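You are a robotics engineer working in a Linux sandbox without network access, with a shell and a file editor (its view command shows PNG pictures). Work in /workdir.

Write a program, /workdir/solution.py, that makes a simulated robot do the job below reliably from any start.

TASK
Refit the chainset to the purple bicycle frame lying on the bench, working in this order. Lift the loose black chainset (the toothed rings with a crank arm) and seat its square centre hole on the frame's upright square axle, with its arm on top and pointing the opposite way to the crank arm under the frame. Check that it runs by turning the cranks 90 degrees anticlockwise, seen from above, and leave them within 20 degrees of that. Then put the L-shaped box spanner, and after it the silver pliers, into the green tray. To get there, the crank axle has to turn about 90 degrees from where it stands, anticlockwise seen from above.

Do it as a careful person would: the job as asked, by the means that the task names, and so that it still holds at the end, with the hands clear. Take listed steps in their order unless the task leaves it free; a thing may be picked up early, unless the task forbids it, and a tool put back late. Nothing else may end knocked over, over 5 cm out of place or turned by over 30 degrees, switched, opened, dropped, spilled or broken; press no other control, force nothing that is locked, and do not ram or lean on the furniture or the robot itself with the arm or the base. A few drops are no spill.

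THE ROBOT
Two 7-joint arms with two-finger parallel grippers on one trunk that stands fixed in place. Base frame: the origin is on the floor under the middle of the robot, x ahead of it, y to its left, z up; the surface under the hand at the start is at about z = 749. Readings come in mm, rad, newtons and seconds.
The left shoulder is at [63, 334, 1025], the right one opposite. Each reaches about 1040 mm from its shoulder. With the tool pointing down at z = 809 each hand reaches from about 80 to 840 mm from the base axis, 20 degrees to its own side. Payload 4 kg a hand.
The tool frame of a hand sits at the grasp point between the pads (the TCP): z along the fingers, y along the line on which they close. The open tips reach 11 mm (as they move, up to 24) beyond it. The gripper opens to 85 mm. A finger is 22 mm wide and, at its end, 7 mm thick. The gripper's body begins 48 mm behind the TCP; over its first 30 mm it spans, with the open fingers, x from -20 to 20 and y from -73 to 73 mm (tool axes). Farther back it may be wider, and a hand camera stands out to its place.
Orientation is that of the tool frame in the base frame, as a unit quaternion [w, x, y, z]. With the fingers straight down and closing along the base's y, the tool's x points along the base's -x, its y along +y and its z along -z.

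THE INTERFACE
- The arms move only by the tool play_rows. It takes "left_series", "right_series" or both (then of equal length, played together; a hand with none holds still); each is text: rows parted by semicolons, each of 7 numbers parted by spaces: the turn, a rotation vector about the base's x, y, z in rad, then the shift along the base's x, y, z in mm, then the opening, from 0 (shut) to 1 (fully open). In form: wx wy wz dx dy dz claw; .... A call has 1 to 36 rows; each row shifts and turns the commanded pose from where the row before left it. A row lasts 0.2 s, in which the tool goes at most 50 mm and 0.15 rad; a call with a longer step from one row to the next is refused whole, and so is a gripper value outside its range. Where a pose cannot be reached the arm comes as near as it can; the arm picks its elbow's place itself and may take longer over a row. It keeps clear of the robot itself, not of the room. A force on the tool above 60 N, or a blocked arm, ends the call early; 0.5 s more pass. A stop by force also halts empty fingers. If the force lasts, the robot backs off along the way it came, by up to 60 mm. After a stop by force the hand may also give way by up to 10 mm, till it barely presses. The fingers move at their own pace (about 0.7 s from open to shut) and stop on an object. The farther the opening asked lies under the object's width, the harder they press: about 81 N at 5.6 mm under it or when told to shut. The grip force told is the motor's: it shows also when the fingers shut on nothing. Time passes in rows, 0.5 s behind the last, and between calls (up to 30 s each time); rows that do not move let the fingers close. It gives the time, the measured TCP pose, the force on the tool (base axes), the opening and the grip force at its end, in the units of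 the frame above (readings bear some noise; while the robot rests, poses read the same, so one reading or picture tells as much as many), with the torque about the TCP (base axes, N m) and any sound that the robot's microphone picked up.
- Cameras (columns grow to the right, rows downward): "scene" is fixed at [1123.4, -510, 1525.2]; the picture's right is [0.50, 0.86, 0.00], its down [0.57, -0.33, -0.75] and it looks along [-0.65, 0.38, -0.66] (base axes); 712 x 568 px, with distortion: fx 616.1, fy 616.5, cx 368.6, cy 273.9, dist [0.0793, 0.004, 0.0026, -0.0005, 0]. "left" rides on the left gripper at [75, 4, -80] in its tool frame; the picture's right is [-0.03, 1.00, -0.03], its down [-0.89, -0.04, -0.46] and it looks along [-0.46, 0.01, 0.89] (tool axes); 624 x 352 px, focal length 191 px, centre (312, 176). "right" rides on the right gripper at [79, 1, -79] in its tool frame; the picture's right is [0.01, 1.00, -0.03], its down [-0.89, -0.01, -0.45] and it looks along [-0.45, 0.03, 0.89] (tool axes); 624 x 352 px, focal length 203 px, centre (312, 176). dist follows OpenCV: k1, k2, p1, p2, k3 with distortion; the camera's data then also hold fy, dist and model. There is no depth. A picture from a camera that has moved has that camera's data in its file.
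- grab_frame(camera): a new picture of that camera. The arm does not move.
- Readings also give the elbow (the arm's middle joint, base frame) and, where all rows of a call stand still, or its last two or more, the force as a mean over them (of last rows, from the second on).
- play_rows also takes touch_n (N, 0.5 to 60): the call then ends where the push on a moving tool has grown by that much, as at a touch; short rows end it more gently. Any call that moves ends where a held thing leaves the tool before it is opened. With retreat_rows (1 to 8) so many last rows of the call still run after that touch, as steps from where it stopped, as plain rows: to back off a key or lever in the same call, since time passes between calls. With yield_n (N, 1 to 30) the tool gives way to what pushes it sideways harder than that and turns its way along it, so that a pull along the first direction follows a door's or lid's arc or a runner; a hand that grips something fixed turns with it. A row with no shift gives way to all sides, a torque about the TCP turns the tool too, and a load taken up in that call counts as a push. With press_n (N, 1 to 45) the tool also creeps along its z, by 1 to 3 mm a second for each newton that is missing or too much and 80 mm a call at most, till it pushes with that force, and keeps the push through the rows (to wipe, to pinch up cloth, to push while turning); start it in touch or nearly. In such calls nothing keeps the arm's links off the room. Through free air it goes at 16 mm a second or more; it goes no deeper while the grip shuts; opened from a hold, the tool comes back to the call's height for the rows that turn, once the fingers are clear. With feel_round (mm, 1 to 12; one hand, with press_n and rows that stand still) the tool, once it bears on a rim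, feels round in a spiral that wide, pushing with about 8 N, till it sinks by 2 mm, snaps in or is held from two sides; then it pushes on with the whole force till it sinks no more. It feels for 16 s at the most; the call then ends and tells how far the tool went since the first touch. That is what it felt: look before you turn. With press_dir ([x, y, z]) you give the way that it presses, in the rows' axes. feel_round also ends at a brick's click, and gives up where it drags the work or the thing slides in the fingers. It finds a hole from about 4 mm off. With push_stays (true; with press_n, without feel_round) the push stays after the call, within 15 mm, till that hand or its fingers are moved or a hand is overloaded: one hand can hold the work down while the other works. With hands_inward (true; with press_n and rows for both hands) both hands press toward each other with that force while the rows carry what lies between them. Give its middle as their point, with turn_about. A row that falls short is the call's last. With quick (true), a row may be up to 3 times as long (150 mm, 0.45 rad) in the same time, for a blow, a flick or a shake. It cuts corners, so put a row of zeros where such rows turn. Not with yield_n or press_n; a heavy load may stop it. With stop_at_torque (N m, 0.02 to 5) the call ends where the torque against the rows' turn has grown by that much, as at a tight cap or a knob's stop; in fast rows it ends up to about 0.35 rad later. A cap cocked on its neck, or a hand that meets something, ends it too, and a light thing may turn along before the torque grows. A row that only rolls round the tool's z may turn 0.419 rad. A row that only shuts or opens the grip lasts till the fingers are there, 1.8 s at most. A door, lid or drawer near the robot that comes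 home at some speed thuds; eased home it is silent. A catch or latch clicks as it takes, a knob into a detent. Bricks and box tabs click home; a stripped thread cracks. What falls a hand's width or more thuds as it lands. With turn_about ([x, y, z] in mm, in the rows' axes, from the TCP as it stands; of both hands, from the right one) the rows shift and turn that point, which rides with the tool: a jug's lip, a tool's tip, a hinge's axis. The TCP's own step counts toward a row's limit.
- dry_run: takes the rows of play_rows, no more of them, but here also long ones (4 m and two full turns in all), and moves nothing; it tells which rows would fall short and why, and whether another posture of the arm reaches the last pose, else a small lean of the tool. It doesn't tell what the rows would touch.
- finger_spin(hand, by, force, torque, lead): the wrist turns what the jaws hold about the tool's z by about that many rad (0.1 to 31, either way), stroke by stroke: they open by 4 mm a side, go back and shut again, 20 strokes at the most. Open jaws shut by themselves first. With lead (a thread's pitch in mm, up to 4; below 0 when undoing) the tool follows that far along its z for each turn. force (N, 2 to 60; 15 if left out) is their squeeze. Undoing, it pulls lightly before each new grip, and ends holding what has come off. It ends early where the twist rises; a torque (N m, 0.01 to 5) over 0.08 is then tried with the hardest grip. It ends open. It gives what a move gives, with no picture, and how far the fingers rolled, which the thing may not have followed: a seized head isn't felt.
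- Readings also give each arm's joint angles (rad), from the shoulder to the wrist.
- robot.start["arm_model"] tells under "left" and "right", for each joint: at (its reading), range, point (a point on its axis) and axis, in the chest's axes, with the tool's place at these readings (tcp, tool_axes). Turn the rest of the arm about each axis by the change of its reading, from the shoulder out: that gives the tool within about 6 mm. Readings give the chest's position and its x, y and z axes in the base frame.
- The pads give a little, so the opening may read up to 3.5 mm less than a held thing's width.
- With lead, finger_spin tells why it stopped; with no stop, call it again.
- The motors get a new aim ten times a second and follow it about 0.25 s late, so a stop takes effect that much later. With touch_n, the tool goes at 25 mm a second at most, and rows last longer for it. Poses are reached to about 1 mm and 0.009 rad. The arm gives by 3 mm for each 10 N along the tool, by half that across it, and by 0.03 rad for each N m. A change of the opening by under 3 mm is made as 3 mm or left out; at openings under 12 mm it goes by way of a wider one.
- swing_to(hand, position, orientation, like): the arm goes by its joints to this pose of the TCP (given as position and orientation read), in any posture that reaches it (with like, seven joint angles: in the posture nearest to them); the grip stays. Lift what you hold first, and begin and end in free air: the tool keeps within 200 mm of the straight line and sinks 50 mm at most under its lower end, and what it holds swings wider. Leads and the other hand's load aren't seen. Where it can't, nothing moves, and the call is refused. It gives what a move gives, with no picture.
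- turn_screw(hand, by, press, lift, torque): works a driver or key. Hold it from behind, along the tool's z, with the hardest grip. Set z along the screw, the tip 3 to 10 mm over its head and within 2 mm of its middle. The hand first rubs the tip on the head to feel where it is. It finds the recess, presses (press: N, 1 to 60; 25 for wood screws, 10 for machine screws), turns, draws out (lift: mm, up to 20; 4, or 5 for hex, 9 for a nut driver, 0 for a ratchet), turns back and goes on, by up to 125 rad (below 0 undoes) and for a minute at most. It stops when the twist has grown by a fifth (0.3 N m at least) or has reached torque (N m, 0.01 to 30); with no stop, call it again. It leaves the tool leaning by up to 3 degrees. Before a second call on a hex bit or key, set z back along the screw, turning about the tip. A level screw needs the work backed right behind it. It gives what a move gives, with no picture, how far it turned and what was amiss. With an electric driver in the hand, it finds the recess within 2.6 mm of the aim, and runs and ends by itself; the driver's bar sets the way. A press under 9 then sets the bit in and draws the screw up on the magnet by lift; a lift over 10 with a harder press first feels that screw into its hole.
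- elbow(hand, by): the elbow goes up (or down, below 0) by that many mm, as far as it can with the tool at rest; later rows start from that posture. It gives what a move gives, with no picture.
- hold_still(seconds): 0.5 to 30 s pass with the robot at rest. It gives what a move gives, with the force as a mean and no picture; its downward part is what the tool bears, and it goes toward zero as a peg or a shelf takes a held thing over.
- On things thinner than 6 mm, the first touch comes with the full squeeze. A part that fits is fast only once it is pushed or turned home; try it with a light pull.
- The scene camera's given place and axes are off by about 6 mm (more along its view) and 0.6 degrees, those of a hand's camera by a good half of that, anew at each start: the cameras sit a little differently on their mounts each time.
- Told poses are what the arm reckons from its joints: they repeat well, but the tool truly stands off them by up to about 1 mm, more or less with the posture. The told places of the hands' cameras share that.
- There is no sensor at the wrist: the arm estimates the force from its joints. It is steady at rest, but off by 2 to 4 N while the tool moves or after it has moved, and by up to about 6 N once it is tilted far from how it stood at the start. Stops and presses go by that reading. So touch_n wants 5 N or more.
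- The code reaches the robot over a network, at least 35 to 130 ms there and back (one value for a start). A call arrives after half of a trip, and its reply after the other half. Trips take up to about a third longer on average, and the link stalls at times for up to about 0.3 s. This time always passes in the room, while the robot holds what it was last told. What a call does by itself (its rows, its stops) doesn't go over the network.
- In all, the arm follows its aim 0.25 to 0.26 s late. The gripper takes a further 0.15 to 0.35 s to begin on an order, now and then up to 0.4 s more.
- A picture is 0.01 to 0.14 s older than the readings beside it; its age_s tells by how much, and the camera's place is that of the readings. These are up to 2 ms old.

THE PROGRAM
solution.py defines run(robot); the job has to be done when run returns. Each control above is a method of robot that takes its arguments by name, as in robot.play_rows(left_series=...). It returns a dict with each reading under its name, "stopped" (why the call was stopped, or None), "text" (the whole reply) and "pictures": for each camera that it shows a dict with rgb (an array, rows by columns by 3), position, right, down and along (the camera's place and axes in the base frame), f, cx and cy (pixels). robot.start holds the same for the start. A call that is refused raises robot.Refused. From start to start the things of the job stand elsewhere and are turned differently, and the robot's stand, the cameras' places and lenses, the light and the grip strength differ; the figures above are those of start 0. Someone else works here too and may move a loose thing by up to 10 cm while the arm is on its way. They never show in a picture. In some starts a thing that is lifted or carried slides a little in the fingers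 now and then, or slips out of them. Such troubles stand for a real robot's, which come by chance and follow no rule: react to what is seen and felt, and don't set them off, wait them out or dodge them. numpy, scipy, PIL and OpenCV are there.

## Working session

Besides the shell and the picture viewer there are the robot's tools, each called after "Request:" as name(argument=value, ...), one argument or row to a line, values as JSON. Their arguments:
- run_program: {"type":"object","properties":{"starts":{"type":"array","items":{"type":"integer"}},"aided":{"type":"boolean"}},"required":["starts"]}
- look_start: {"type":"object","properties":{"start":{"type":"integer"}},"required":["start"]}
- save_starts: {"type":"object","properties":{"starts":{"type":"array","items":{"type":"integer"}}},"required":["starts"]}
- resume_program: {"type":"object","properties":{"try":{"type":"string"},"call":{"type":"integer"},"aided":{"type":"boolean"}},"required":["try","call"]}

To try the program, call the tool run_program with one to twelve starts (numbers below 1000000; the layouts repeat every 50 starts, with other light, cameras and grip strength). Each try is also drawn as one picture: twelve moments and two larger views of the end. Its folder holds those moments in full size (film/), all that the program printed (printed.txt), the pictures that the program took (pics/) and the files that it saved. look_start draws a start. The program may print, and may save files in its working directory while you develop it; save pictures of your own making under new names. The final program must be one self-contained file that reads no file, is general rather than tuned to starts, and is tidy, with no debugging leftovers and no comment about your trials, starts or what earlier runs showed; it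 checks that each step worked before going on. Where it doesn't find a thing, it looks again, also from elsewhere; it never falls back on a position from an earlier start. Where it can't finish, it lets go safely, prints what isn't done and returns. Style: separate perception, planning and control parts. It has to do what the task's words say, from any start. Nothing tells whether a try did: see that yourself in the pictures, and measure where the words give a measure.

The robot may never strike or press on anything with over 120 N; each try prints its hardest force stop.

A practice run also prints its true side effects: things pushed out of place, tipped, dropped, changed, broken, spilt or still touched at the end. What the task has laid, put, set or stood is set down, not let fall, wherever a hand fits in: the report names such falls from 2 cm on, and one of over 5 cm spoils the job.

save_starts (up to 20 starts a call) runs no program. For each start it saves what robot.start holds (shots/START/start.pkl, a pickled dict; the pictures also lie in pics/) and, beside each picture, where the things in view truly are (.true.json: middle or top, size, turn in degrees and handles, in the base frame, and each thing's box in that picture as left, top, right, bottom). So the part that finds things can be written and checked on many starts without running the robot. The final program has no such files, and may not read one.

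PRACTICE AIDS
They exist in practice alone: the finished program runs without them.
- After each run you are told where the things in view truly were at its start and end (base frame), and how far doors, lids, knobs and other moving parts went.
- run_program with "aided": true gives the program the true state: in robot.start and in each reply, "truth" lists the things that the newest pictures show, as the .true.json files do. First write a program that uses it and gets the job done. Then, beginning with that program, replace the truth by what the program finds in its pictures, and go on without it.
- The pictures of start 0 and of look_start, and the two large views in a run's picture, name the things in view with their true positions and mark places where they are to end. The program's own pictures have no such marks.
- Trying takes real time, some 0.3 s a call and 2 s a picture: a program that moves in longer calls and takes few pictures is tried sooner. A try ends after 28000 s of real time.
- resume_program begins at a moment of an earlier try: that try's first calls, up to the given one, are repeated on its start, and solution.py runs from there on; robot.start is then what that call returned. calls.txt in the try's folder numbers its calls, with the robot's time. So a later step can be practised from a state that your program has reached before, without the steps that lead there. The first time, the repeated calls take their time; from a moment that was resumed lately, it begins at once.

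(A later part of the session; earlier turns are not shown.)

```bash
cd /workdir && cat src/d_planning.py
```

```text
# ======================================================================================
# Planning
# ======================================================================================

SHOULDERS = {"left": np.array([60.0, 330.0, 1025.0]), "right": np.array([60.0, -330.0, 1025.0])}
UPPER_ARM, FOREARM, HAND_LENGTH = 420.0, 315.0, 310.0
WRIST_NEAREST, WRIST_FARTHEST = 275.0, 720.0
TWIST_LIMIT, BEND_LIMIT = 150.0, 115.0
LEAST_CLEARANCE, AMPLE_CLEARANCE = 10.0, 35.0
HOVER = 90.0
HUB_GRIP_LIFT = 2.0
TOOL_GRIP_HEIGHT = 25.4
EASY_LEVERAGE = 1550.0


def wrist_offset(side, pose):
    return pose.p - HAND_LENGTH * pose.R[:, 2] - SHOULDERS[side]


def wrist_twist(side, pose):
    return wrap(pose.yaw - bearing(wrist_offset(side, pose)))


def elbow_offset(side, pose):
    """About where the elbow is, from the shoulder, if it stands as high as it can."""
    wrist = wrist_offset(side, pose)
    span = np.linalg.norm(wrist)
    spread = np.arccos(min((UPPER_ARM ** 2 + span ** 2 - FOREARM ** 2) / (2 * UPPER_ARM * span), 1.0))
    pitch = np.arcsin(wrist[2] / span) + spread
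    return UPPER_ARM * (np.cos(pitch) * direction(bearing(wrist)) + np.sin(pitch) * UP)


def wrist_bend(side, pose):
    forearm = wrist_offset(side, pose) - elbow_offset(side, pose)
    return np.degrees(np.arccos(np.clip(forearm @ pose.R[:, 2] / FOREARM, -1.0, 1.0)))


def reaches(side, *poses):
    return all(WRIST_NEAREST <= np.linalg.norm(wrist_offset(side, pose)) <= WRIST_FARTHEST
               and abs(wrist_twist(side, pose)) <= TWIST_LIMIT and wrist_bend(side, pose) <= BEND_LIMIT
               for pose in poses)


def reaches_down_to(side, pose):
    return reaches(side, pose, pose.shifted(HOVER * UP))


def drawn_in(side, pose):
    """The pose, moved level toward the shoulder as far as it takes to reach it."""
    offset = wrist_offset(side, pose)
    excess = np.hypot(*offset[:2]) - np.sqrt(WRIST_FARTHEST ** 2 - offset[2] ** 2)
    return pose.shifted(-max(excess, 0.0) * direction(bearing(offset)))


def interpolate(side, waypoints, pace):
    """Poses at most `pace` apart through the waypoints, turning the way that the wrist can."""
    poses = [waypoints[0]]
    for start, goal in zip(waypoints, waypoints[1:]):
        swing = wrap(bearing(wrist_offset(side, goal)) - bearing(wrist_offset(side, start)))
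        turn = swing + wrist_twist(side, goal) - wrist_twist(side, start)
        lean = Rotation.from_matrix(about_z(-turn) @ goal.R @ start.R.T).as_rotvec()
        angle = abs(np.radians(turn)) + np.linalg.norm(lean)
        count = int(np.ceil(max(np.linalg.norm(goal.p - start.p) / pace, angle / 0.14)))
        poses += [Pose(start.p + t * (goal.p - start.p), about_z(t * turn) @ rotation(t * lean) @ start.R)
                  for t in np.linspace(0, 1, count + 1)[1:]]
    return poses


def clearance(body, pose, obstacles, rise=0.0):
    """The least gap between two sets of spheres, as the body moves up from the pose by `rise`."""
    centres = pose.apply(body[:, :3])
    above = obstacles[:, 2] - centres[:, 2:]
    distances = np.hypot(cdist(centres[:, :2], obstacles[:, :2]), above - np.clip(above, 0.0, rise))
    return np.min(distances - obstacles[:, 3] - body[:, 3:], initial=np.inf)


def plan_gap(spheres, others):
    """The least gap between two sets of spheres, seen from above."""
    return (cdist(spheres[:, :2], others[:, :2]) - others[:, 3] - spheres[:, 3:]).min()


def plan_route(side, start, goal, body, obstacles, heights):
    """Waypoints up, across and down, at the first of the heights at which there is room."""
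    best_room, best_route = -np.inf, None
    at_ends = min(clearance(body, pose, obstacles) for pose in (start, goal))
    for height in heights:
        height = max(height, start.p[2], goal.p[2])
        rise, fall = (drawn_in(side, pose.at_height(height)) for pose in (start, goal))
        tightest = min(interpolate(side, [rise, fall], 20), key=lambda pose: clearance(body, pose, obstacles))
        for detour in (0, 40, 80, 120, 160):
            route = [rise, tightest.shifted([-detour, 0, 0]), fall, goal] if detour else [rise, fall, goal]
            if detour and not reaches(side, route[1]):
                continue
            room = min(clearance(body, pose, obstacles) for pose in interpolate(side, [start] + route, 20))
            if room >= min(AMPLE_CLEARANCE, at_ends - 2):
                return route
            if room > best_room:
                best_room, best_route = room, route
    return best_route if best_room >= min(LEAST_CLEARANCE, at_ends - 5) else None


def turned_about(pose, centre, angle):
    return Pose(centre + about_z(angle) @ (pose.p - centre), about_z(angle) @ pose.R)


def leverage(side, pose):
    """How far elbow, wrist and TCP together stand out from the shoulder, whose load goes with it."""
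    wrist = wrist_offset(side, pose)
    return (elbow_offset(side, pose) + wrist + pose.p - SHOULDERS[side]) @ direction(bearing(wrist))


def axle_viewpoints(side, on_axle):
    """Three places from which a hand, turned as given, sees the axle: behind, beside and above it."""
    def viewpoint(*offset):
        return drawn_in(side, on_axle.shifted(about_z(on_axle.yaw) @ offset))

    back = next((back for back in (130, 100, 70) if reaches(side, viewpoint(-back, 0, 100))), 40)
    return [viewpoint(-back, 0, 60), viewpoint(-40, -40, 60), viewpoint(0, 0, 50)]


def hub_grip(heading, tilt):
    """The hand in the chainset's frame, leaning, with the pads' corners on the sides of the hub."""
    axes = tool_axes(heading, tilt)
    corner = axes @ [-11.0, 0.0, fingertip_reach(HUB_WIDTH)]
    return Pose(-corner - (RING_FACE_DEPTH - HUB_GRIP_LIFT) * UP, axes)


def plan_hub_grip(chainset_poses, obstacles, carried):
    """The hand and grip that best hold the chainset in all these poses, or None."""
    options = []
    for side, way, skew, tilt in itertools.product(SHOULDERS, (0, 180), range(-30, 31, 5), range(18, 47, 4)):
        grip = hub_grip(way + skew, tilt)
        poses = [pose @ grip for pose in chainset_poses]
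        if not reaches(side, *poses, *[pose.shifted(60 * UP) for pose in poses]):
            continue
        if max(pose.slope for pose in poses) > 65:
            continue
        strain = max(leverage(side, pose) for pose in poses) - EASY_LEVERAGE if carried else 0.0
        room = min(clearance(HAND_BODY[len(FINGERTIPS):], pose.shifted(25 * UP), obstacles, 40) for pose in poses)
        options.append((max(strain, 0.0) + 2 * abs(tilt - 34) + 0.5 * abs(skew) + crowding(room), side, grip))
    return next((option[1:] for option in cheapest_first(options)), None)


def plan_sidestep(chainset, obstacles):
    """The shortest level step after which nothing is in the way above the chainset."""
    steps = [length * direction(way) for length in range(0, 121, 20) for way in range(0, 360, 30)]
    return max(steps, key=lambda step: min(clearance(CHAINSET_BODY, chainset.shifted(step), obstacles, AXLE_HEIGHT),
                                           LEAST_CLEARANCE))


def tool_grips(hold):
    """The hand in a tool's frame, with the fingertips just off the bench, either way round."""
    return [Pose([hold, 0, TOOL_GRIP_HEIGHT], tool_axes(heading)) for heading in (0, 180)]


def loaded_hand(load, grip):
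    return np.vstack([HAND_BODY, placed(load, grip.inverse())])


def footprint(load, grip):
    return np.vstack([load, placed(FINGERTIPS, grip)])


def cheapest_first(options):
    return sorted((option for option in options if option[0] < np.inf), key=lambda option: option[0])


def crowding(room):
    return max(AMPLE_CLEARANCE - room, 0.0) ** 2 / 5 if room >= LEAST_CLEARANCE else np.inf


def tray_places(side, load, grip, tray, obstacles):
    """The cost and pose of each place in the tray where this hand can lay what it holds."""
    obstacles = obstacles[(np.abs(tray.inverse().apply(obstacles[:, :3])[:, :2]) < TRAY_HALF + 90).all(axis=1)]
    body, places = loaded_hand(load, grip), []
    for yaw in (0, 180, 12, -12, 168, -168, 25, -25, 155, -155):
        turned = placed(footprint(load, grip), Pose([0, 0, 0], about_z(yaw)))
        low = (turned[:, 3:] - turned[:, :2]).max(axis=0) - TRAY_HALF + TRAY_WALL
        high = TRAY_HALF - TRAY_WALL - (turned[:, 3:] + turned[:, :2]).max(axis=0)
        for spot in itertools.product(range(-96, 97, 12), range(-45, 46, 5)):
            margin = min(*(spot - low), *(high - spot))
            if margin < 8:
                continue
            place = tray @ Pose([*spot, TRAY_FLOOR], about_z(yaw))
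            if reaches_down_to(side, place @ grip):
                cost = (2 * max(16 - margin, 0) + 0.1 * abs(spot[0]) + 0.3 * abs(wrap(2 * yaw))
                        + crowding(clearance(body, place @ grip, obstacles, HOVER)))
                places.append((cost, place))
    return cheapest_first(places)


def plan_tray_place(side, load, grip, tray, obstacles, neighbours):
    """The cost and pose of the best place beside the other tool.

    `neighbours` lists the cost and the spheres of each place where that one lies or may be laid.
    """
    best = (np.inf, None)
    for own_cost, place in tray_places(side, load, grip, tray, obstacles):
        tool, tips = placed(load, place), placed(FINGERTIPS, place @ grip)
        for other_cost, other in neighbours:
            if own_cost + other_cost >= best[0]:
                break
            cost = (own_cost + other_cost + 5 * np.clip(10 - plan_gap(tool, other), 0, 12)
                    + 10 * max(4 - plan_gap(tips, other), 0))
            best = (cost, place) if cost < best[0] else best
    return best


def places_to_keep_free(tool, tray, obstacles):
    """Where a tool may be laid later, in the form that plan_tray_place takes as neighbours."""
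    load = tool_body(tool.shapes[0])
    places = cheapest_first(place for side, grip in itertools.product(SHOULDERS, tool_grips(tool.holds[0]))
                            for place in tray_places(side, load, grip, tray, obstacles))
    return [(cost, placed(load, place)) for cost, place in places[:400]]


def possible_picks(hold, pose, obstacles):
    """The cost, hand and grip of each way to take a tool where it lies."""
    picks = []
    for side, grip in itertools.product(SHOULDERS, tool_grips(hold)):
        if reaches_down_to(side, pose @ grip):
            cost = crowding(clearance(HAND_BODY, pose @ grip, obstacles, HOVER))
            picks.append((cost + 0.03 * abs(wrist_twist(side, pose @ grip)), side, grip))
    return cheapest_first(picks)


def plan_handover_place(side, grip, load, on_bench, clutter, obstacles):
    """The roomiest place that both hands reach, well inside the points known to be on the bench."""
    borders, options = ConvexHull(on_bench[:, :2], qhull_options="QJ").equations, []
    for x, y in itertools.product(range(260, 720, 20), range(-360, 361, 20)):
        margin = -(borders @ [x, y, 1]).max()
        for yaw in range(0, 360, 30) if margin > 0 else ():
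            place = Pose([x, y, on_bench[0, 2]], about_z(yaw))
            if reaches_down_to(side, place @ grip):
                gap = plan_gap(placed(footprint(load, grip), place), clutter)
                options.append((max(130 - gap, 0) ** 2 + 4 * max(50 - margin, 0) ** 2, place))
    for _, place in cheapest_first(options):
        if (any(other != side and cost < 5 for cost, other, _ in possible_picks(grip.p[0], place, obstacles))
                and clearance(loaded_hand(load, grip), place @ grip, obstacles, HOVER) > AMPLE_CLEARANCE):
            return place
    return None


def lies_in(tray, sighting):
    inside = (tray.inverse() @ sighting.pose).apply(tool_body(sighting.shape)[:, :3])
    return bool((np.abs(inside[:, :2]) < TRAY_HALF + 2).all())
```

```bash
cd /workdir && cat src/e_control.py src/z_dev.py src/a_geometry.py
```

```text
# ======================================================================================
# Control
# ======================================================================================

FULLY_OPEN = 85.0
ROWS_PER_CALL = 36
STILL = np.zeros(6)


class Setback(Exception):
    """A step did not work out; it may on another try."""


class Obstructed(Setback):
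    """The fingers came down on something beside the thing that they were to take."""


class Hand:
    """One arm with its gripper and camera. Both hands share the dict of latest readings."""

    def __init__(self, robot, side, readings):
        self.robot, self.side, self.readings = robot, side, readings
        self.gap = FULLY_OPEN
        self.camera_error = np.zeros(3)
        self.taken_from = None
        self.sounds = ""

    def reading(self, name):
        return self.readings[f"{self.side}_{name}"]

    @property
    def pose(self):
        w, x, y, z = self.reading("orientation")
        return Pose(self.reading("position"), Rotation.from_quat([x, y, z, w]).as_matrix())

    @property
    def opening(self):
        return self.reading("opening")

    @property
    def is_holding(self):
        return self.gap == 0 and self.opening > 4

    @property
    def is_contorted(self):
        """Whether the wrist is bent backward, or a joint that rolls is near the end of its range."""
        joints = np.degrees(self.reading("joint angles"))
        return joints[5] < 0 or (np.abs(joints[2::2]) > (110, 130, 170)).any()

    def look(self, scale=1.0):
        picture = self.robot.grab_frame(camera=self.side)["pictures"][self.side]
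        view = View(picture, self.pose.R @ self.camera_error, scale)
        view.hide([self.pose.apply(block) for block in gripper_blocks(self.opening)])
        return view

    def true_up(self, shift):
        """Take it that what the camera sees from here truly lies this much farther on."""
        self.camera_error += self.pose.R.T @ shift

    def play(self, steps, **options):
        """Play steps of (turn, shift); returns why they were stopped, if they were."""
        rows = [" ".join(f"{value:.5f}" for value in (*step, self.gap / FULLY_OPEN)) for step in steps]
        for first in range(0, len(rows), ROWS_PER_CALL):
            series = {f"{self.side}_series": "; ".join(rows[first:first + ROWS_PER_CALL])}
            try:
                reply = self.robot.play_rows(**series, **options)
            except self.robot.Refused as refusal:
                raise Setback(f"a move was refused: {refusal}") from refusal
            self.readings.update(reply)
            self.sounds += str(reply.get("heard", ""))
            if reply["stopped"]:
                return reply["stopped"]
        return None

    def follow(self, poses, **options):
        steps = [np.r_[a.turn_to(b), b.p - a.p] for a, b in zip(poses, poses[1:])]
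        return self.play(steps + [STILL], **options)

    def move(self, *waypoints, pace=45.0):
        """Go through free air, and make sure of arriving."""
        for _ in range(3):
            stop = self.follow(interpolate(self.side, [self.pose, *waypoints], pace))
            if stop:
                raise Setback(f"the {self.side} arm stopped: {stop}")
            waypoints = waypoints[-1:]
            if self.pose.is_near(waypoints[0], 3.5, 1.5) or not self.pose.is_near(waypoints[0], 80, 40):
                break
        if not self.pose.is_near(waypoints[0], 8, 3):
            raise Setback(f"the {self.side} arm fell short of its goal")

    def swing(self, goal, posture):
        """Go to a pose and leave the arm in a posture like the given one."""
        try:
            x, y, z, w = Rotation.from_matrix(goal.R).as_quat().tolist()
            self.readings.update(self.robot.swing_to(hand=self.side, position=goal.p.tolist(),
                                                     orientation=[w, x, y, z], like=list(posture)))
        except self.robot.Refused:
            pass
        if not self.pose.is_near(goal, 8, 3):
            self.move(goal)

    def unwind(self):
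        """Roll the wrist to the middle of its range."""
        roll = self.reading("joint angles")[6] * (-1 if self.side == "left" else 1)
        count = int(abs(roll) / 0.35) + 1
        self.play([np.r_[self.pose.R[:, 2] * roll / count, 0, 0, 0]] * count)

    def rise(self, height, pace=30.0):
        self.move(drawn_in(self.side, self.pose.shifted(height * UP)), pace=pace)

    def touch_down(self, expected, force, beyond=30.0):
        """Go down, slowly near the expected pose, until something is felt; False if nothing is."""
        for threshold in (force, force + 4):
            slow_from = expected.at_height(min(self.pose.p[2], expected.p[2] + 9))
            poses = (interpolate(self.side, [self.pose, slow_from], 4.5)
                     + interpolate(self.side, [slow_from, expected.shifted(-beyond * UP)], 2.0)[1:])
            was_holding = self.is_holding
            if not self.follow(poses, touch_n=threshold):
                return False
            if was_holding and not self.is_holding:
                raise Setback("the load left the fingers on the way down")
            if self.pose.p[2] < expected.p[2] + 8:
                break
        return True

    def press_down(self, force, seconds, **options):
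        self.play([STILL] * round(5 * seconds), press_n=force, press_dir=[0, 0, -1], **options)

    def set_gap(self, gap):
        self.gap = gap
        self.play([STILL] * 2)

    def grasp(self, expected, gap, widths, lift):
        """Feel for the surface beside a thing with the open fingers, lift off it and shut them."""
        self.set_gap(gap)
        if not self.touch_down(expected.shifted(-lift * UP), 6):
            raise Setback("the fingers felt nothing where the thing was seen")
        if self.pose.p[2] > expected.p[2] + 18:
            raise Obstructed("the fingers met something on the way down")
        self.play([np.r_[0, 0, 0, lift * UP]])
        self.set_gap(0)
        if not widths[0] <= self.opening <= widths[1]:
            raise Setback(f"the fingers shut to {self.opening:.0f} mm, which does not fit the thing")

    def release(self):
        """Open just enough, and draw the fingers up and away."""
        self.taken_from = None
        if self.gap == 0:
            self.set_gap(min(self.opening + 16, FULLY_OPEN))
        self.rise(HOVER)
        self.set_gap(FULLY_OPEN)




# ---------------------------------------------------------------- development wrapper
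import pickle as _pk, time as _tm, traceback as _tb, builtins as _bi
_LOG=[];_REC=[];_ARGS=[]
def _fmt(v):
    if isinstance(v,Sighting): return '%s s=%.2f'%(_fmt(v.pose),v.score)
    if isinstance(v,Pose): return '(%.1f %.1f %.1f y%.1f t%.1f)'%(*v.p,v.yaw,v.slope)
    if isinstance(v,(tuple,list)): return '['+' '.join(_fmt(x) for x in v)+']'
    if isinstance(v,float): return '%.2f'%v
    return str(v)[:40].replace('\n',' ')
def print(*a):
    _LOG.append('PRINT '+' '.join(map(str,a)));_bi.print(*a)
def _note(*a): _LOG.append('NOTE '+' '.join(map(_fmt,a)))
class _Spy:
    def __init__(s,r): s.r=r;s.start=r.start;s.Refused=r.Refused;s.n=0;s.keep('start',{},r.start)
    def keep(s,name,k,r):
        d=dict(r);d['pictures']={c:{a:b for a,b in p.items() if a!='rgb'} for c,p in r.get('pictures',{}).items()}
        _REC.append((s.n,name,k,d))
    def __getattr__(s,name):
        def f(**k):
            s.n+=1
            try: r=getattr(s.r,name)(**k)
            except s.r.Refused as e:
                _LOG.append(f'{s.n} {name} REFUSED {e}');_REC.append((s.n,name,k,str(e)));raise
            s.keep(name,k,r)
            h=k.get('hand') or ('left' if 'left_series' in k else 'right' if 'right_series' in k else None)
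            if h and h+'_position' in r:
                w,x,y,z=r[h+'_orientation'];P=Pose(r[h+'_position'],Rotation.from_quat([x,y,z,w]).as_matrix())
                o={a:b for a,b in k.items() if a in('touch_n','press_n','feel_round')}
                _LOG.append('%d t%.0f %s %s n%d %s %s op%.1f F%s q%s %s %s'%(s.n,r['time_s'],name[:5],h[0],k.get(h+'_series','').count(';')+1,o or '',_fmt(P),r[h+'_opening'],r[h+'_contact_force'],np.degrees(r[h+'_joint angles']).round().astype(int).tolist(),(r['stopped'] or '')[:45],r.get('heard','')))
            else: _LOG.append(f'{s.n} {name} {k}')
            return r
        return f
def _trace(name):
    g=globals()[name]
    def f(*a,**k):
        t=_tm.process_time();r=g(*a,**k);_ARGS.append((len(_REC)-1,name,[(x.p,x.R) if isinstance(x,Pose) else x.name if isinstance(x,Tool) else list(x.parts) if isinstance(x,Shape) else x if isinstance(x,float) else None for x in a]));_LOG.append('    %s -> %s  %.1fs'%(name,_fmt(r),_tm.process_time()-t));return r
    globals()[name]=f
for _n in [n for n in list(globals()) if n.startswith('see_')]+['plan_hub_grip','plan_tray_place','plan_handover_place']: _trace(_n)
_cred=credible
def credible(s,l):
    if s.score<l:_LOG.append('    rejected '+_fmt(s))
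    return _cred(s,l)
_look=Hand.look
def _lk(s,*a,**k):
    v=_look(s,*a,**k);_REC[-1][2]['err']=(s.pose.R@s.camera_error).tolist();return v
Hand.look=_lk
_run=run
def run(robot):
    np.set_printoptions(precision=1,suppress=True)
    spy=_Spy(robot)
    try: _run(spy)
    except Exception: print(_tb.format_exc())
    open('log.txt','w').write('\n'.join(_LOG)+'\n');_pk.dump(_REC,open('rec.pkl','wb'));_pk.dump(_ARGS,open('args.pkl','wb'))
"""Refit a chainset to a bicycle frame, give the cranks a quarter turn and put two tools away.

The parts of this file: geometry, shapes, perception, planning, control and the job itself.
Lengths are in mm and angles in degrees, in the robot's base frame unless said otherwise.
"""
import contextlib
import copy
import itertools
from collections import Counter, namedtuple

import cv2
import numpy as np
from scipy.ndimage import map_coordinates
from scipy.spatial import ConvexHull
from scipy.spatial.distance import cdist
from scipy.spatial.transform import Rotation

# ======================================================================================
# Geometry
# ======================================================================================

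UP = np.array([0.0, 0.0, 1.0])


def wrap(angle):
    return (angle + 180.0) % 360.0 - 180.0


def direction(angle):
    return np.array([np.cos(np.radians(angle)), np.sin(np.radians(angle)), 0.0])


def bearing(vector):
    return float(np.degrees(np.arctan2(vector[1], vector[0])))


def rotation(vector):
    """The matrix of a rotation vector given in rad."""
    return Rotation.from_rotvec(vector).as_matrix()


def about_z(angle):
    c, s, _ = direction(angle)
    return np.array([[c, -s, 0.0], [s, c, 0.0], [0.0, 0.0, 1.0]])


def tool_axes(heading, tilt=0.0):
    """Fingers down with the camera's side toward `heading`, leaning that way by `tilt`."""
    c, s, _ = direction(tilt)
    return about_z(heading) @ np.array([[c, 0.0, s], [0.0, -1.0, 0.0], [s, 0.0, -c]])


class Pose:
    """A place and a set of axes."""

    def __init__(self, position, axes=None):
        self.p = np.array(position, float)
        self.R = np.eye(3) if axes is None else axes

    def __matmul__(self, other):
        return Pose(self.p + self.R @ other.p, self.R @ other.R)

    def inverse(self):
        return Pose(-self.R.T @ self.p, self.R.T)

    def apply(self, points):
        return np.asarray(points, float) @ self.R.T + self.p

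    def shifted(self, shift):
        return Pose(self.p + shift, self.R)

    def at_height(self, z):
        return Pose([self.p[0], self.p[1], z], self.R)

    def turn_to(self, other):
        """The rotation vector, in rad, that takes these axes to the other's."""
        return Rotation.from_matrix(other.R @ self.R.T).as_rotvec()

    def is_near(self, other, distance, angle):
        return (np.linalg.norm(other.p - self.p) <= distance
                and np.degrees(np.linalg.norm(self.turn_to(other))) <= angle)

    @property
    def yaw(self):
        return bearing(self.R[:, 0])

    @property
    def slope(self):
        return float(np.degrees(np.arccos(np.clip(abs(self.R[2, 2]), 0.0, 1.0))))


HALF_TURN = Pose([0.0, 0.0, 0.0], about_z(180))
```

```bash
cd /workdir && cat src/c_perception.py
```

```text
# ======================================================================================
# Perception
# ======================================================================================

Sighting = namedtuple("Sighting", "pose score shape")
SLIDE = (0, 1, 5)
SLIDE_AND_RISE = (0, 1, 2, 5)
ALL_WAYS = (0, 1, 2, 3, 4, 5)
BENCH_GUESS = 749.0
CERTAIN = 0.92


def ramp(values, low, high):
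    return np.clip((values - low) / (high - low), 0.0, 1.0)


def colour_channels(rgb):
    """Brightness and hues, scaled so that a clear edge is a step of about 1 or more."""
    red, green, blue = cv2.split(cv2.GaussianBlur(rgb, (0, 0), 0.8))
    total = red + green + blue + 30.0
    return {"light": np.sqrt(cv2.GaussianBlur(rgb.mean(axis=2), (0, 0), 0.6) + 4.0),
            "purple": 3.0 * ramp((blue - green) / total, 0.02, 0.09),
            "green": 3.0 * ramp((green - red) / total, 0.04, 0.11),
            "pale": 15.0 * (red - green) / total + 0.5 * np.sqrt(red + 4.0),
            "cool": 30.0 * (blue - np.maximum(red, green)) / total}


class View:
    """One picture with its camera's geometry and a mask of what is not hidden in it."""

    def __init__(self, picture, correction=(0.0, 0.0, 0.0), scale=1.0):
        self.origin = np.array(picture["position"], float) + correction
        self.axes = np.array([picture["right"], picture["down"], picture["along"]], float)
        self.focal = scale * np.array([picture["f"], picture.get("fy", picture["f"])], float)
        self.centre = scale * (np.array([picture["cx"], picture["cy"]], float) + 0.5) - 0.5
        self.distortion = picture.get("dist")
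        self.channels = colour_channels(cv2.resize(np.asarray(picture["rgb"], np.float32), None, fx=scale, fy=scale,
                                                   interpolation=cv2.INTER_AREA))
        self.clear = np.zeros(self.channels["light"].shape, np.uint8)
        self.clear[2:-2, 2:-2] = 1

    def project(self, points):
        local = (np.asarray(points, float) - self.origin) @ self.axes.T
        flat = local[..., :2] / np.maximum(local[..., 2:], 1.0)
        if self.distortion is not None:
            k1, k2, p1, p2 = self.distortion[:4]
            x, y = flat[..., :1], flat[..., 1:]
            r2 = x * x + y * y
            flat = flat * (1 + k1 * r2 + k2 * r2 ** 2 + 2 * (p1 * y + p2 * x)) + r2 * [p2, p1]
        return np.clip(flat * self.focal + self.centre, -1e4, 1e4)

    def hide(self, blocks):
        """Mask out what lies behind these convex blocks."""
        for corners in blocks:
            corners = corners[(corners - self.origin) @ self.axes[2] > 5.0]
            if len(corners) > 2:
                hull = cv2.convexHull(np.round(self.project(corners)).astype(np.int32))
                cv2.fillConvexPoly(self.clear, hull, 0)

    def behind(self, spheres, margin):
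        """A copy of this view that leaves out what these spheres cover."""
        view = copy.copy(self)
        view.clear = self.clear.copy()
        disc = np.array([direction(angle) for angle in range(0, 360, 30)]) @ self.axes
        view.hide(sphere[:3] + (sphere[3] + margin) * disc for sphere in spheres)
        return view

    def sample(self, channel, pixels, order=1):
        return map_coordinates(self.channels[channel], [pixels[..., 1], pixels[..., 0]],
                               order=order, mode="nearest")

    def shows(self, pixels):
        return map_coordinates(self.clear, [pixels[..., 1], pixels[..., 0]], order=0) > 0

    def trace(self, edge, pose):
        """Where an edge falls in the picture, and its unit normals there."""
        points, normals = pose.apply(edge.points), edge.normals @ pose.R.T
        pixels = self.project(points)
        along = self.project(points + np.cross(pose.R[:, 2], normals)) - pixels
        across = along[:, ::-1] * [1, -1] / (np.linalg.norm(along, axis=1, keepdims=True) + 1e-9)
        outward = ((self.project(points + normals) - pixels) * across).sum(axis=1, keepdims=True)
        return pixels, np.where(outward < 0, -across, across)


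def plane_grid(xs, ys):
    return np.stack(np.meshgrid(xs, ys, [0.0], indexing="ij"), axis=-1)[:, :, 0]


def edge_directions(gradient, signed, softness):
    """Gradients (complex) cut to about unit length; unsigned ones have their angle doubled."""
    size = np.abs(gradient) + 1e-9
    return (gradient / size) ** (1 if signed else 2) * size / np.hypot(size, softness)


def edge_field(views, grid, channel, signed):
    """Edge directions on a flat grid of points, averaged over the views that show them."""
    total, count = 0.0, 0.0
    for view in views:
        pixels = view.project(grid)
        plan = cv2.GaussianBlur(view.sample(channel, pixels), (0, 0), 0.8)
        shown = cv2.erode(view.shows(pixels).astype(np.uint8), np.ones((3, 3), np.uint8))
        along_x, along_y = np.gradient(plan)
        total = total + shown * edge_directions(along_x + 1j * along_y, signed, 0.15)
        count = count + shown
    return (total / np.maximum(count, 1.0)).astype(np.complex64)


def scan(views, model, plane, half_size, step, yaws, count=1):
    """The poses in a patch of a plane at which the model's outline fits the views best."""
    margin = int(model.reach / step) + 2
    cells = [2 * int(half / step) + 1 for half in half_size]
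    xs, ys = [(np.arange(n + 2 * margin) - n // 2 - margin) * step for n in cells]
    grid, fields, responses = plane_grid(xs, ys), {}, {}

    def response(edge, z, angle):
        layer = (edge.channel, edge.signed, 4 * step * round(z / (4 * step)))
        sector = round(angle * (1 if edge.signed else 2) / 22.5) % 16
        if layer not in fields:
            fields[layer] = edge_field(views, plane.apply(grid + layer[2] * UP), *layer[:2])
        if (layer, sector) not in responses:
            c, s, _ = 100 * direction(22.5 * sector)
            responses[layer, sector] = (c * fields[layer].real + s * fields[layer].imag).astype(np.int8)
        return responses[layer, sector]

    best, best_yaw = np.full(cells, -np.inf), np.zeros(cells)
    for yaw in yaws:
        score = np.zeros(cells, np.int16)
        for edge in model.parts.values():
            offsets = np.round(edge.points @ about_z(yaw).T / step).astype(int) + margin
            angles = np.degrees(np.arctan2(edge.normals[:, 1], edge.normals[:, 0])) + yaw
            for (i, j, _), z, angle in zip(offsets.tolist(), edge.points[:, 2].tolist(), angles.tolist()):
                score += response(edge, z, angle)[i:i + cells[0], j:j + cells[1]]
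        best_yaw[score > best] = yaw
        best = np.maximum(best, score)

    poses = []
    for _ in range(count):
        i, j = np.unravel_index(best.argmax(), best.shape)
        poses.append(plane @ Pose([xs[i + margin], ys[j + margin], 0.0], about_z(best_yaw[i, j])))
        best[max(i - 15, 0):i + 16, max(j - 15, 0):j + 16] = -np.inf
    return poses


def edge_offsets(view, edge, pixels, normals, reach):
    """For each outline point: how many pixels away the picture's edge lies, and its weight."""
    steps = np.arange(-reach - 0.5, reach + 0.6, 0.25)
    profile = view.sample(edge.channel, pixels[:, None] + normals[:, None] * steps[:, None], order=2)
    slope, steps = profile[:, 4:] - profile[:, :-4], steps[2:-2]
    slope = slope if edge.signed else np.abs(slope)
    peak = (slope * (1 - 0.4 * (steps / (reach + 1)) ** 2)).argmax(axis=1)
    near = np.abs(np.arange(len(steps)) - peak[:, None]) <= 3
    peak = np.where(near, slope, -np.inf).argmax(axis=1)
    inside = (peak > 0) & (peak < len(steps) - 1)
    peak = np.clip(peak, 1, len(steps) - 2)
    before, top, after = (slope[np.arange(len(peak)), peak + k] for k in (-1, 0, 1))
    fine = np.clip(0.5 * (before - after) / np.minimum(before - 2 * top + after, -1e-6), -1, 1)
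    offsets = steps[peak] + 0.25 * fine
    shown = view.shows(pixels) & view.shows(pixels + normals * offsets[:, None])
    return offsets, ramp(top, 0.08, 0.4) * inside * shown


def refine(views, model, pose, freedoms, reaches):
    """Move the pose until the outline lies on the edges, looking ever fewer pixels aside."""
    freedoms = list(freedoms)
    units = np.array([1.0, 1.0, 1.0] + [1.0 / model.reach] * 3)
    for reach in reaches:
        slopes, offsets, weights = [], [], []
        for view, edge in itertools.product(views, model.parts.values()):
            pixels, normals = view.trace(edge, pose)
            offset, weight = edge_offsets(view, edge, pixels, normals, reach)
            points = pose.apply(edge.points)
            moved = [view.project(points + twist[:3] + np.cross(twist[3:], points - pose.p))
                     for twist in np.diag(units)[freedoms]]
            slopes.append(((np.array(moved) - pixels) * normals).sum(axis=2).T)
            offsets.append(offset)
            weights.append(weight)
        slopes, offsets, weights = np.vstack(slopes), np.hstack(offsets), np.hstack(weights)
        change = np.zeros(len(freedoms))
        for tolerance in reach * np.array([0.6, 0.4, 0.25, 0.18, 0.18]):
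            trust = weights / (1 + ((offsets - slopes @ change) / tolerance) ** 2)
            normal = slopes.T @ (slopes * trust[:, None]) + 0.02 * np.eye(len(freedoms))
            change = np.linalg.solve(normal, slopes.T @ (trust * offsets))
        twist = np.zeros(6)
        twist[freedoms] = change * units[freedoms]
        pose = Pose(pose.p + twist[:3], rotation(twist[3:]) @ pose.R)
    return pose


def part_scores(views, model, pose):
    """For each part of the model, how well the views bear it out: 0 not at all, 1 fully."""
    scores = {}
    for name, edge in model.parts.items():
        total, shown_count = 0.0, 0.0
        for view in views:
            pixels, normals = view.trace(edge, pose)
            spots = pixels + normals * np.array([-0.6, 0.0, 0.6])[:, None, None]
            across, along = [view.sample(edge.channel, spots + way) - view.sample(edge.channel, spots - way)
                             for way in (normals, normals[:, ::-1] * [1, -1])]
            match = edge_directions(across + 1j * along, edge.signed, 0.3).real.max(axis=0)
            shown = view.shows(pixels)
            total += match[shown].sum()
            shown_count += shown.sum()
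        scores[name] = total / max(shown_count, model.least_shown * len(edge.points))
    return scores


def judge(views, model, pose):
    """A sighting scores well only if every part of the model is borne out."""
    scores = list(part_scores(views, model, pose).values())
    return Sighting(pose, model.weight * (0.6 * np.mean(scores) + 0.4 * min(scores)), model)


def best_of(sightings, enough=np.inf):
    """The best of the sightings, or the first that is good enough."""
    best = None
    for sighting in sightings:
        if best is None or sighting.score > best.score:
            best = sighting
        if best.score >= enough:
            break
    return best


def locate(views, model, plane, half_size, step, yaws, freedoms, count=3):
    poses = scan(views, model, plane, half_size, step, yaws, count)
    return best_of(judge(views, model, refine(views, model, pose, freedoms, (4, 3, 2, 2)))
                   for pose in poses)


def locate_anywhere(view, model, height, step, yaws, freedoms, count=3):
    """Search all of the bench that the arms can reach and that the view may show."""
    middle = np.clip(view.origin[1], -250.0, 250.0)
    return locate([view], model, Pose([560.0, middle, height]), (360, 560), step, yaws, freedoms, count)


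def credible(sighting, least):
    return sighting if sighting.score >= least else None


def see_frame(view):
    height = BENCH_GUESS + AXLE_HEIGHT
    return credible(locate_anywhere(view, FRAME, height, 4, range(0, 360, 2), SLIDE_AND_RISE, 2), 0.3)


def lower_crank_score(views, flat):
    """How well the two best views show the crank under the frame pointing about as this flat faces."""
    poses = [flat @ Pose([0, 0, 0], about_z(aside)) for aside in np.arange(-10, 10.5, 0.5)]
    scores = [best_of(judge([view], LOWER_CRANK, pose) for pose in poses).score for view in views]
    return np.mean(sorted(scores)[-2:])


def see_axle(views, frame):
    """The top of the axle, turned so that x is the flat that faces along the lower crank."""
    square = best_of(locate(views, AXLE, frame.shifted(rise * UP), (24, 24), 0.7, range(0, 90, 5),
                            SLIDE_AND_RISE, 1) for rise in range(-30, 31, 6))
    flats = [square.pose @ Pose([0, 0, 0], about_z(angle)) for angle in range(0, 360, 90)]
    below = [view.behind(placed(FRAME_BODY, Pose(square.pose.p, frame.R)), 3) for view in views]
    crank = best_of(Sighting(flat, lower_crank_score(below, flat), AXLE) for flat in flats)
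    return credible(square, 0.5) and credible(crank, 0.5)


def settle_chainset(view, model, guess, yaws):
    """Fit the ring, then its turn; if it doesn't fit as guessed, try it leaning every way."""
    def fit(pose, freedoms):
        pose = refine([view], RING, pose, freedoms, (8, 6, 4, 3, 2))
        pose = scan([view], model, pose, (4, 4), 1.3, yaws)[0]
        return judge([view], model, refine([view], model, pose, ALL_WAYS, (3, 2, 2, 1.5, 1.5)))

    sighting = fit(guess, (0, 1, 2))
    for lean in (0.25, 0.5):
        if sighting.score < 0.75:
            sighting = best_of([sighting] + [fit(guess @ Pose([0, 0, 0], rotation(lean * direction(way))), range(5))
                                             for way in range(0, 360, 60)])
    return sighting


def see_chainset(view, bench):
    rings = [locate_anywhere(view, RING, bench + HUB_DEPTH + rise, 3, [0], (0, 1, 2), 2)
             for rise in range(-10, 171, 15)]
    sightings = []
    while rings and len(sightings) < 3 and not any(sighting.score > 0.75 for sighting in sightings):
        guess = best_of(rings).pose
        sightings.append(settle_chainset(view, CHAINSET_FAR, guess, np.arange(0, 360, 1.5)))
        rings = [ring for ring in rings if not ring.pose.is_near(guess, 40, 180)]
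    return credible(best_of(sightings), 0.55)


def see_chainset_closely(view, model, expected):
    """The chainset's pose to a fraction of a millimetre, from just above its hub.

    If it isn't just where expected, it is sought higher and lower, and dipping as it may in the jaws.
    """
    def fit(pose):
        return judge([view], model, refine([view], model, pose, ALL_WAYS, (4, 3, 2, 2, 1.5, 1.5)))

    sighting = fit(expected)
    guesses = [(rise, 0) for rise in range(-24, 25, 3)] + list(itertools.product((0, -3, -6), (-3, 3, 6, 9, 12, 16)))
    for rise, dip in sorted(guesses, key=lambda guess: abs(guess[0]) + abs(guess[1])):
        if part_scores([view], model, sighting.pose)["studs"] > 0.9:
            break
        guess = Pose(expected.p + rise * UP, rotation(-np.radians(dip) * view.axes[0]) @ expected.R)
        sighting = best_of([sighting, fit(scan([view], model, guess, (24, 24), 1.2, np.arange(-9, 10, 1.5))[0])])
    return credible(sighting, 0.55)


def see_tray(view, bench):
    return credible(locate_anywhere(view, TRAY, bench, 3, range(0, 180, 2), SLIDE, 1), 0.5)


def see_tray_closely(view, known):
    """The tray from just above it, where its long sides show but its ends may not."""
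    pose, score, model = locate([view], TRAY_NEAR, known, (0, 120), 2, range(-30, 31), SLIDE, 1)
    lengthwise = pose.R[:, 0] * (pose.R[:, 0] @ (known.p - pose.p))
    return credible(Sighting(pose.shifted(lengthwise), score, model), 0.3)


def see_tool(view, tool, bench):
    sightings = (locate_anywhere(view, model, bench, 2, range(0, 360, 3), SLIDE, 4) for model in tool.shapes)
    return credible(best_of(sightings, CERTAIN), 0.68)


def see_tool_in_tray(view, tool, tray):
    sightings = (locate([view], model, tray.shifted(TRAY_FLOOR * UP), TRAY_HALF, 2, range(0, 360, 3), SLIDE)
                 for model in on_green(tool).shapes)
    return credible(best_of(sightings, CERTAIN), 0.7)


def see_tool_closely(view, tool, expected):
    """The tool on the surface where it is expected: its direction is surer than its distance."""
    sightings = (locate([view], model, expected, (110, 110), 2, range(-45, 46, 3), freedoms, 2)
                 for model in tool.shapes for freedoms in (SLIDE, SLIDE_AND_RISE))
    pose, score, model = best_of(sightings, CERTAIN)
    ray = pose.p - view.origin
    return credible(Sighting(pose.shifted(ray * (expected.p[2] - pose.p[2]) / ray[2]), score, model), 0.55)


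def see_clutter(view, middle):
    """Spheres on all that is hidden, dark or of another hue, on the bench round a bare middle."""
    grid = plane_grid(np.arange(-240, 241, 3), np.arange(-390, 391, 3)) + middle + 8 * UP
    pixels = view.project(grid)
    hue, light = (cv2.GaussianBlur(view.sample(channel, pixels), (0, 0), 1.0) for channel in ("cool", "light"))
    bare = np.median(hue[np.linalg.norm(grid - middle, axis=2) < 110])
    dark = light < 0.82 * cv2.morphologyEx(light, cv2.MORPH_CLOSE, np.ones((13, 13), np.uint8))
    odd = dark | (hue > bare + 0.55) | (view.sample("green", pixels) > 1.5) | ~view.shows(pixels)
    spots = np.unique(12 * np.round(grid[odd] / 12), axis=0)
    return np.c_[spots, np.full(len(spots), 6.0)]
```

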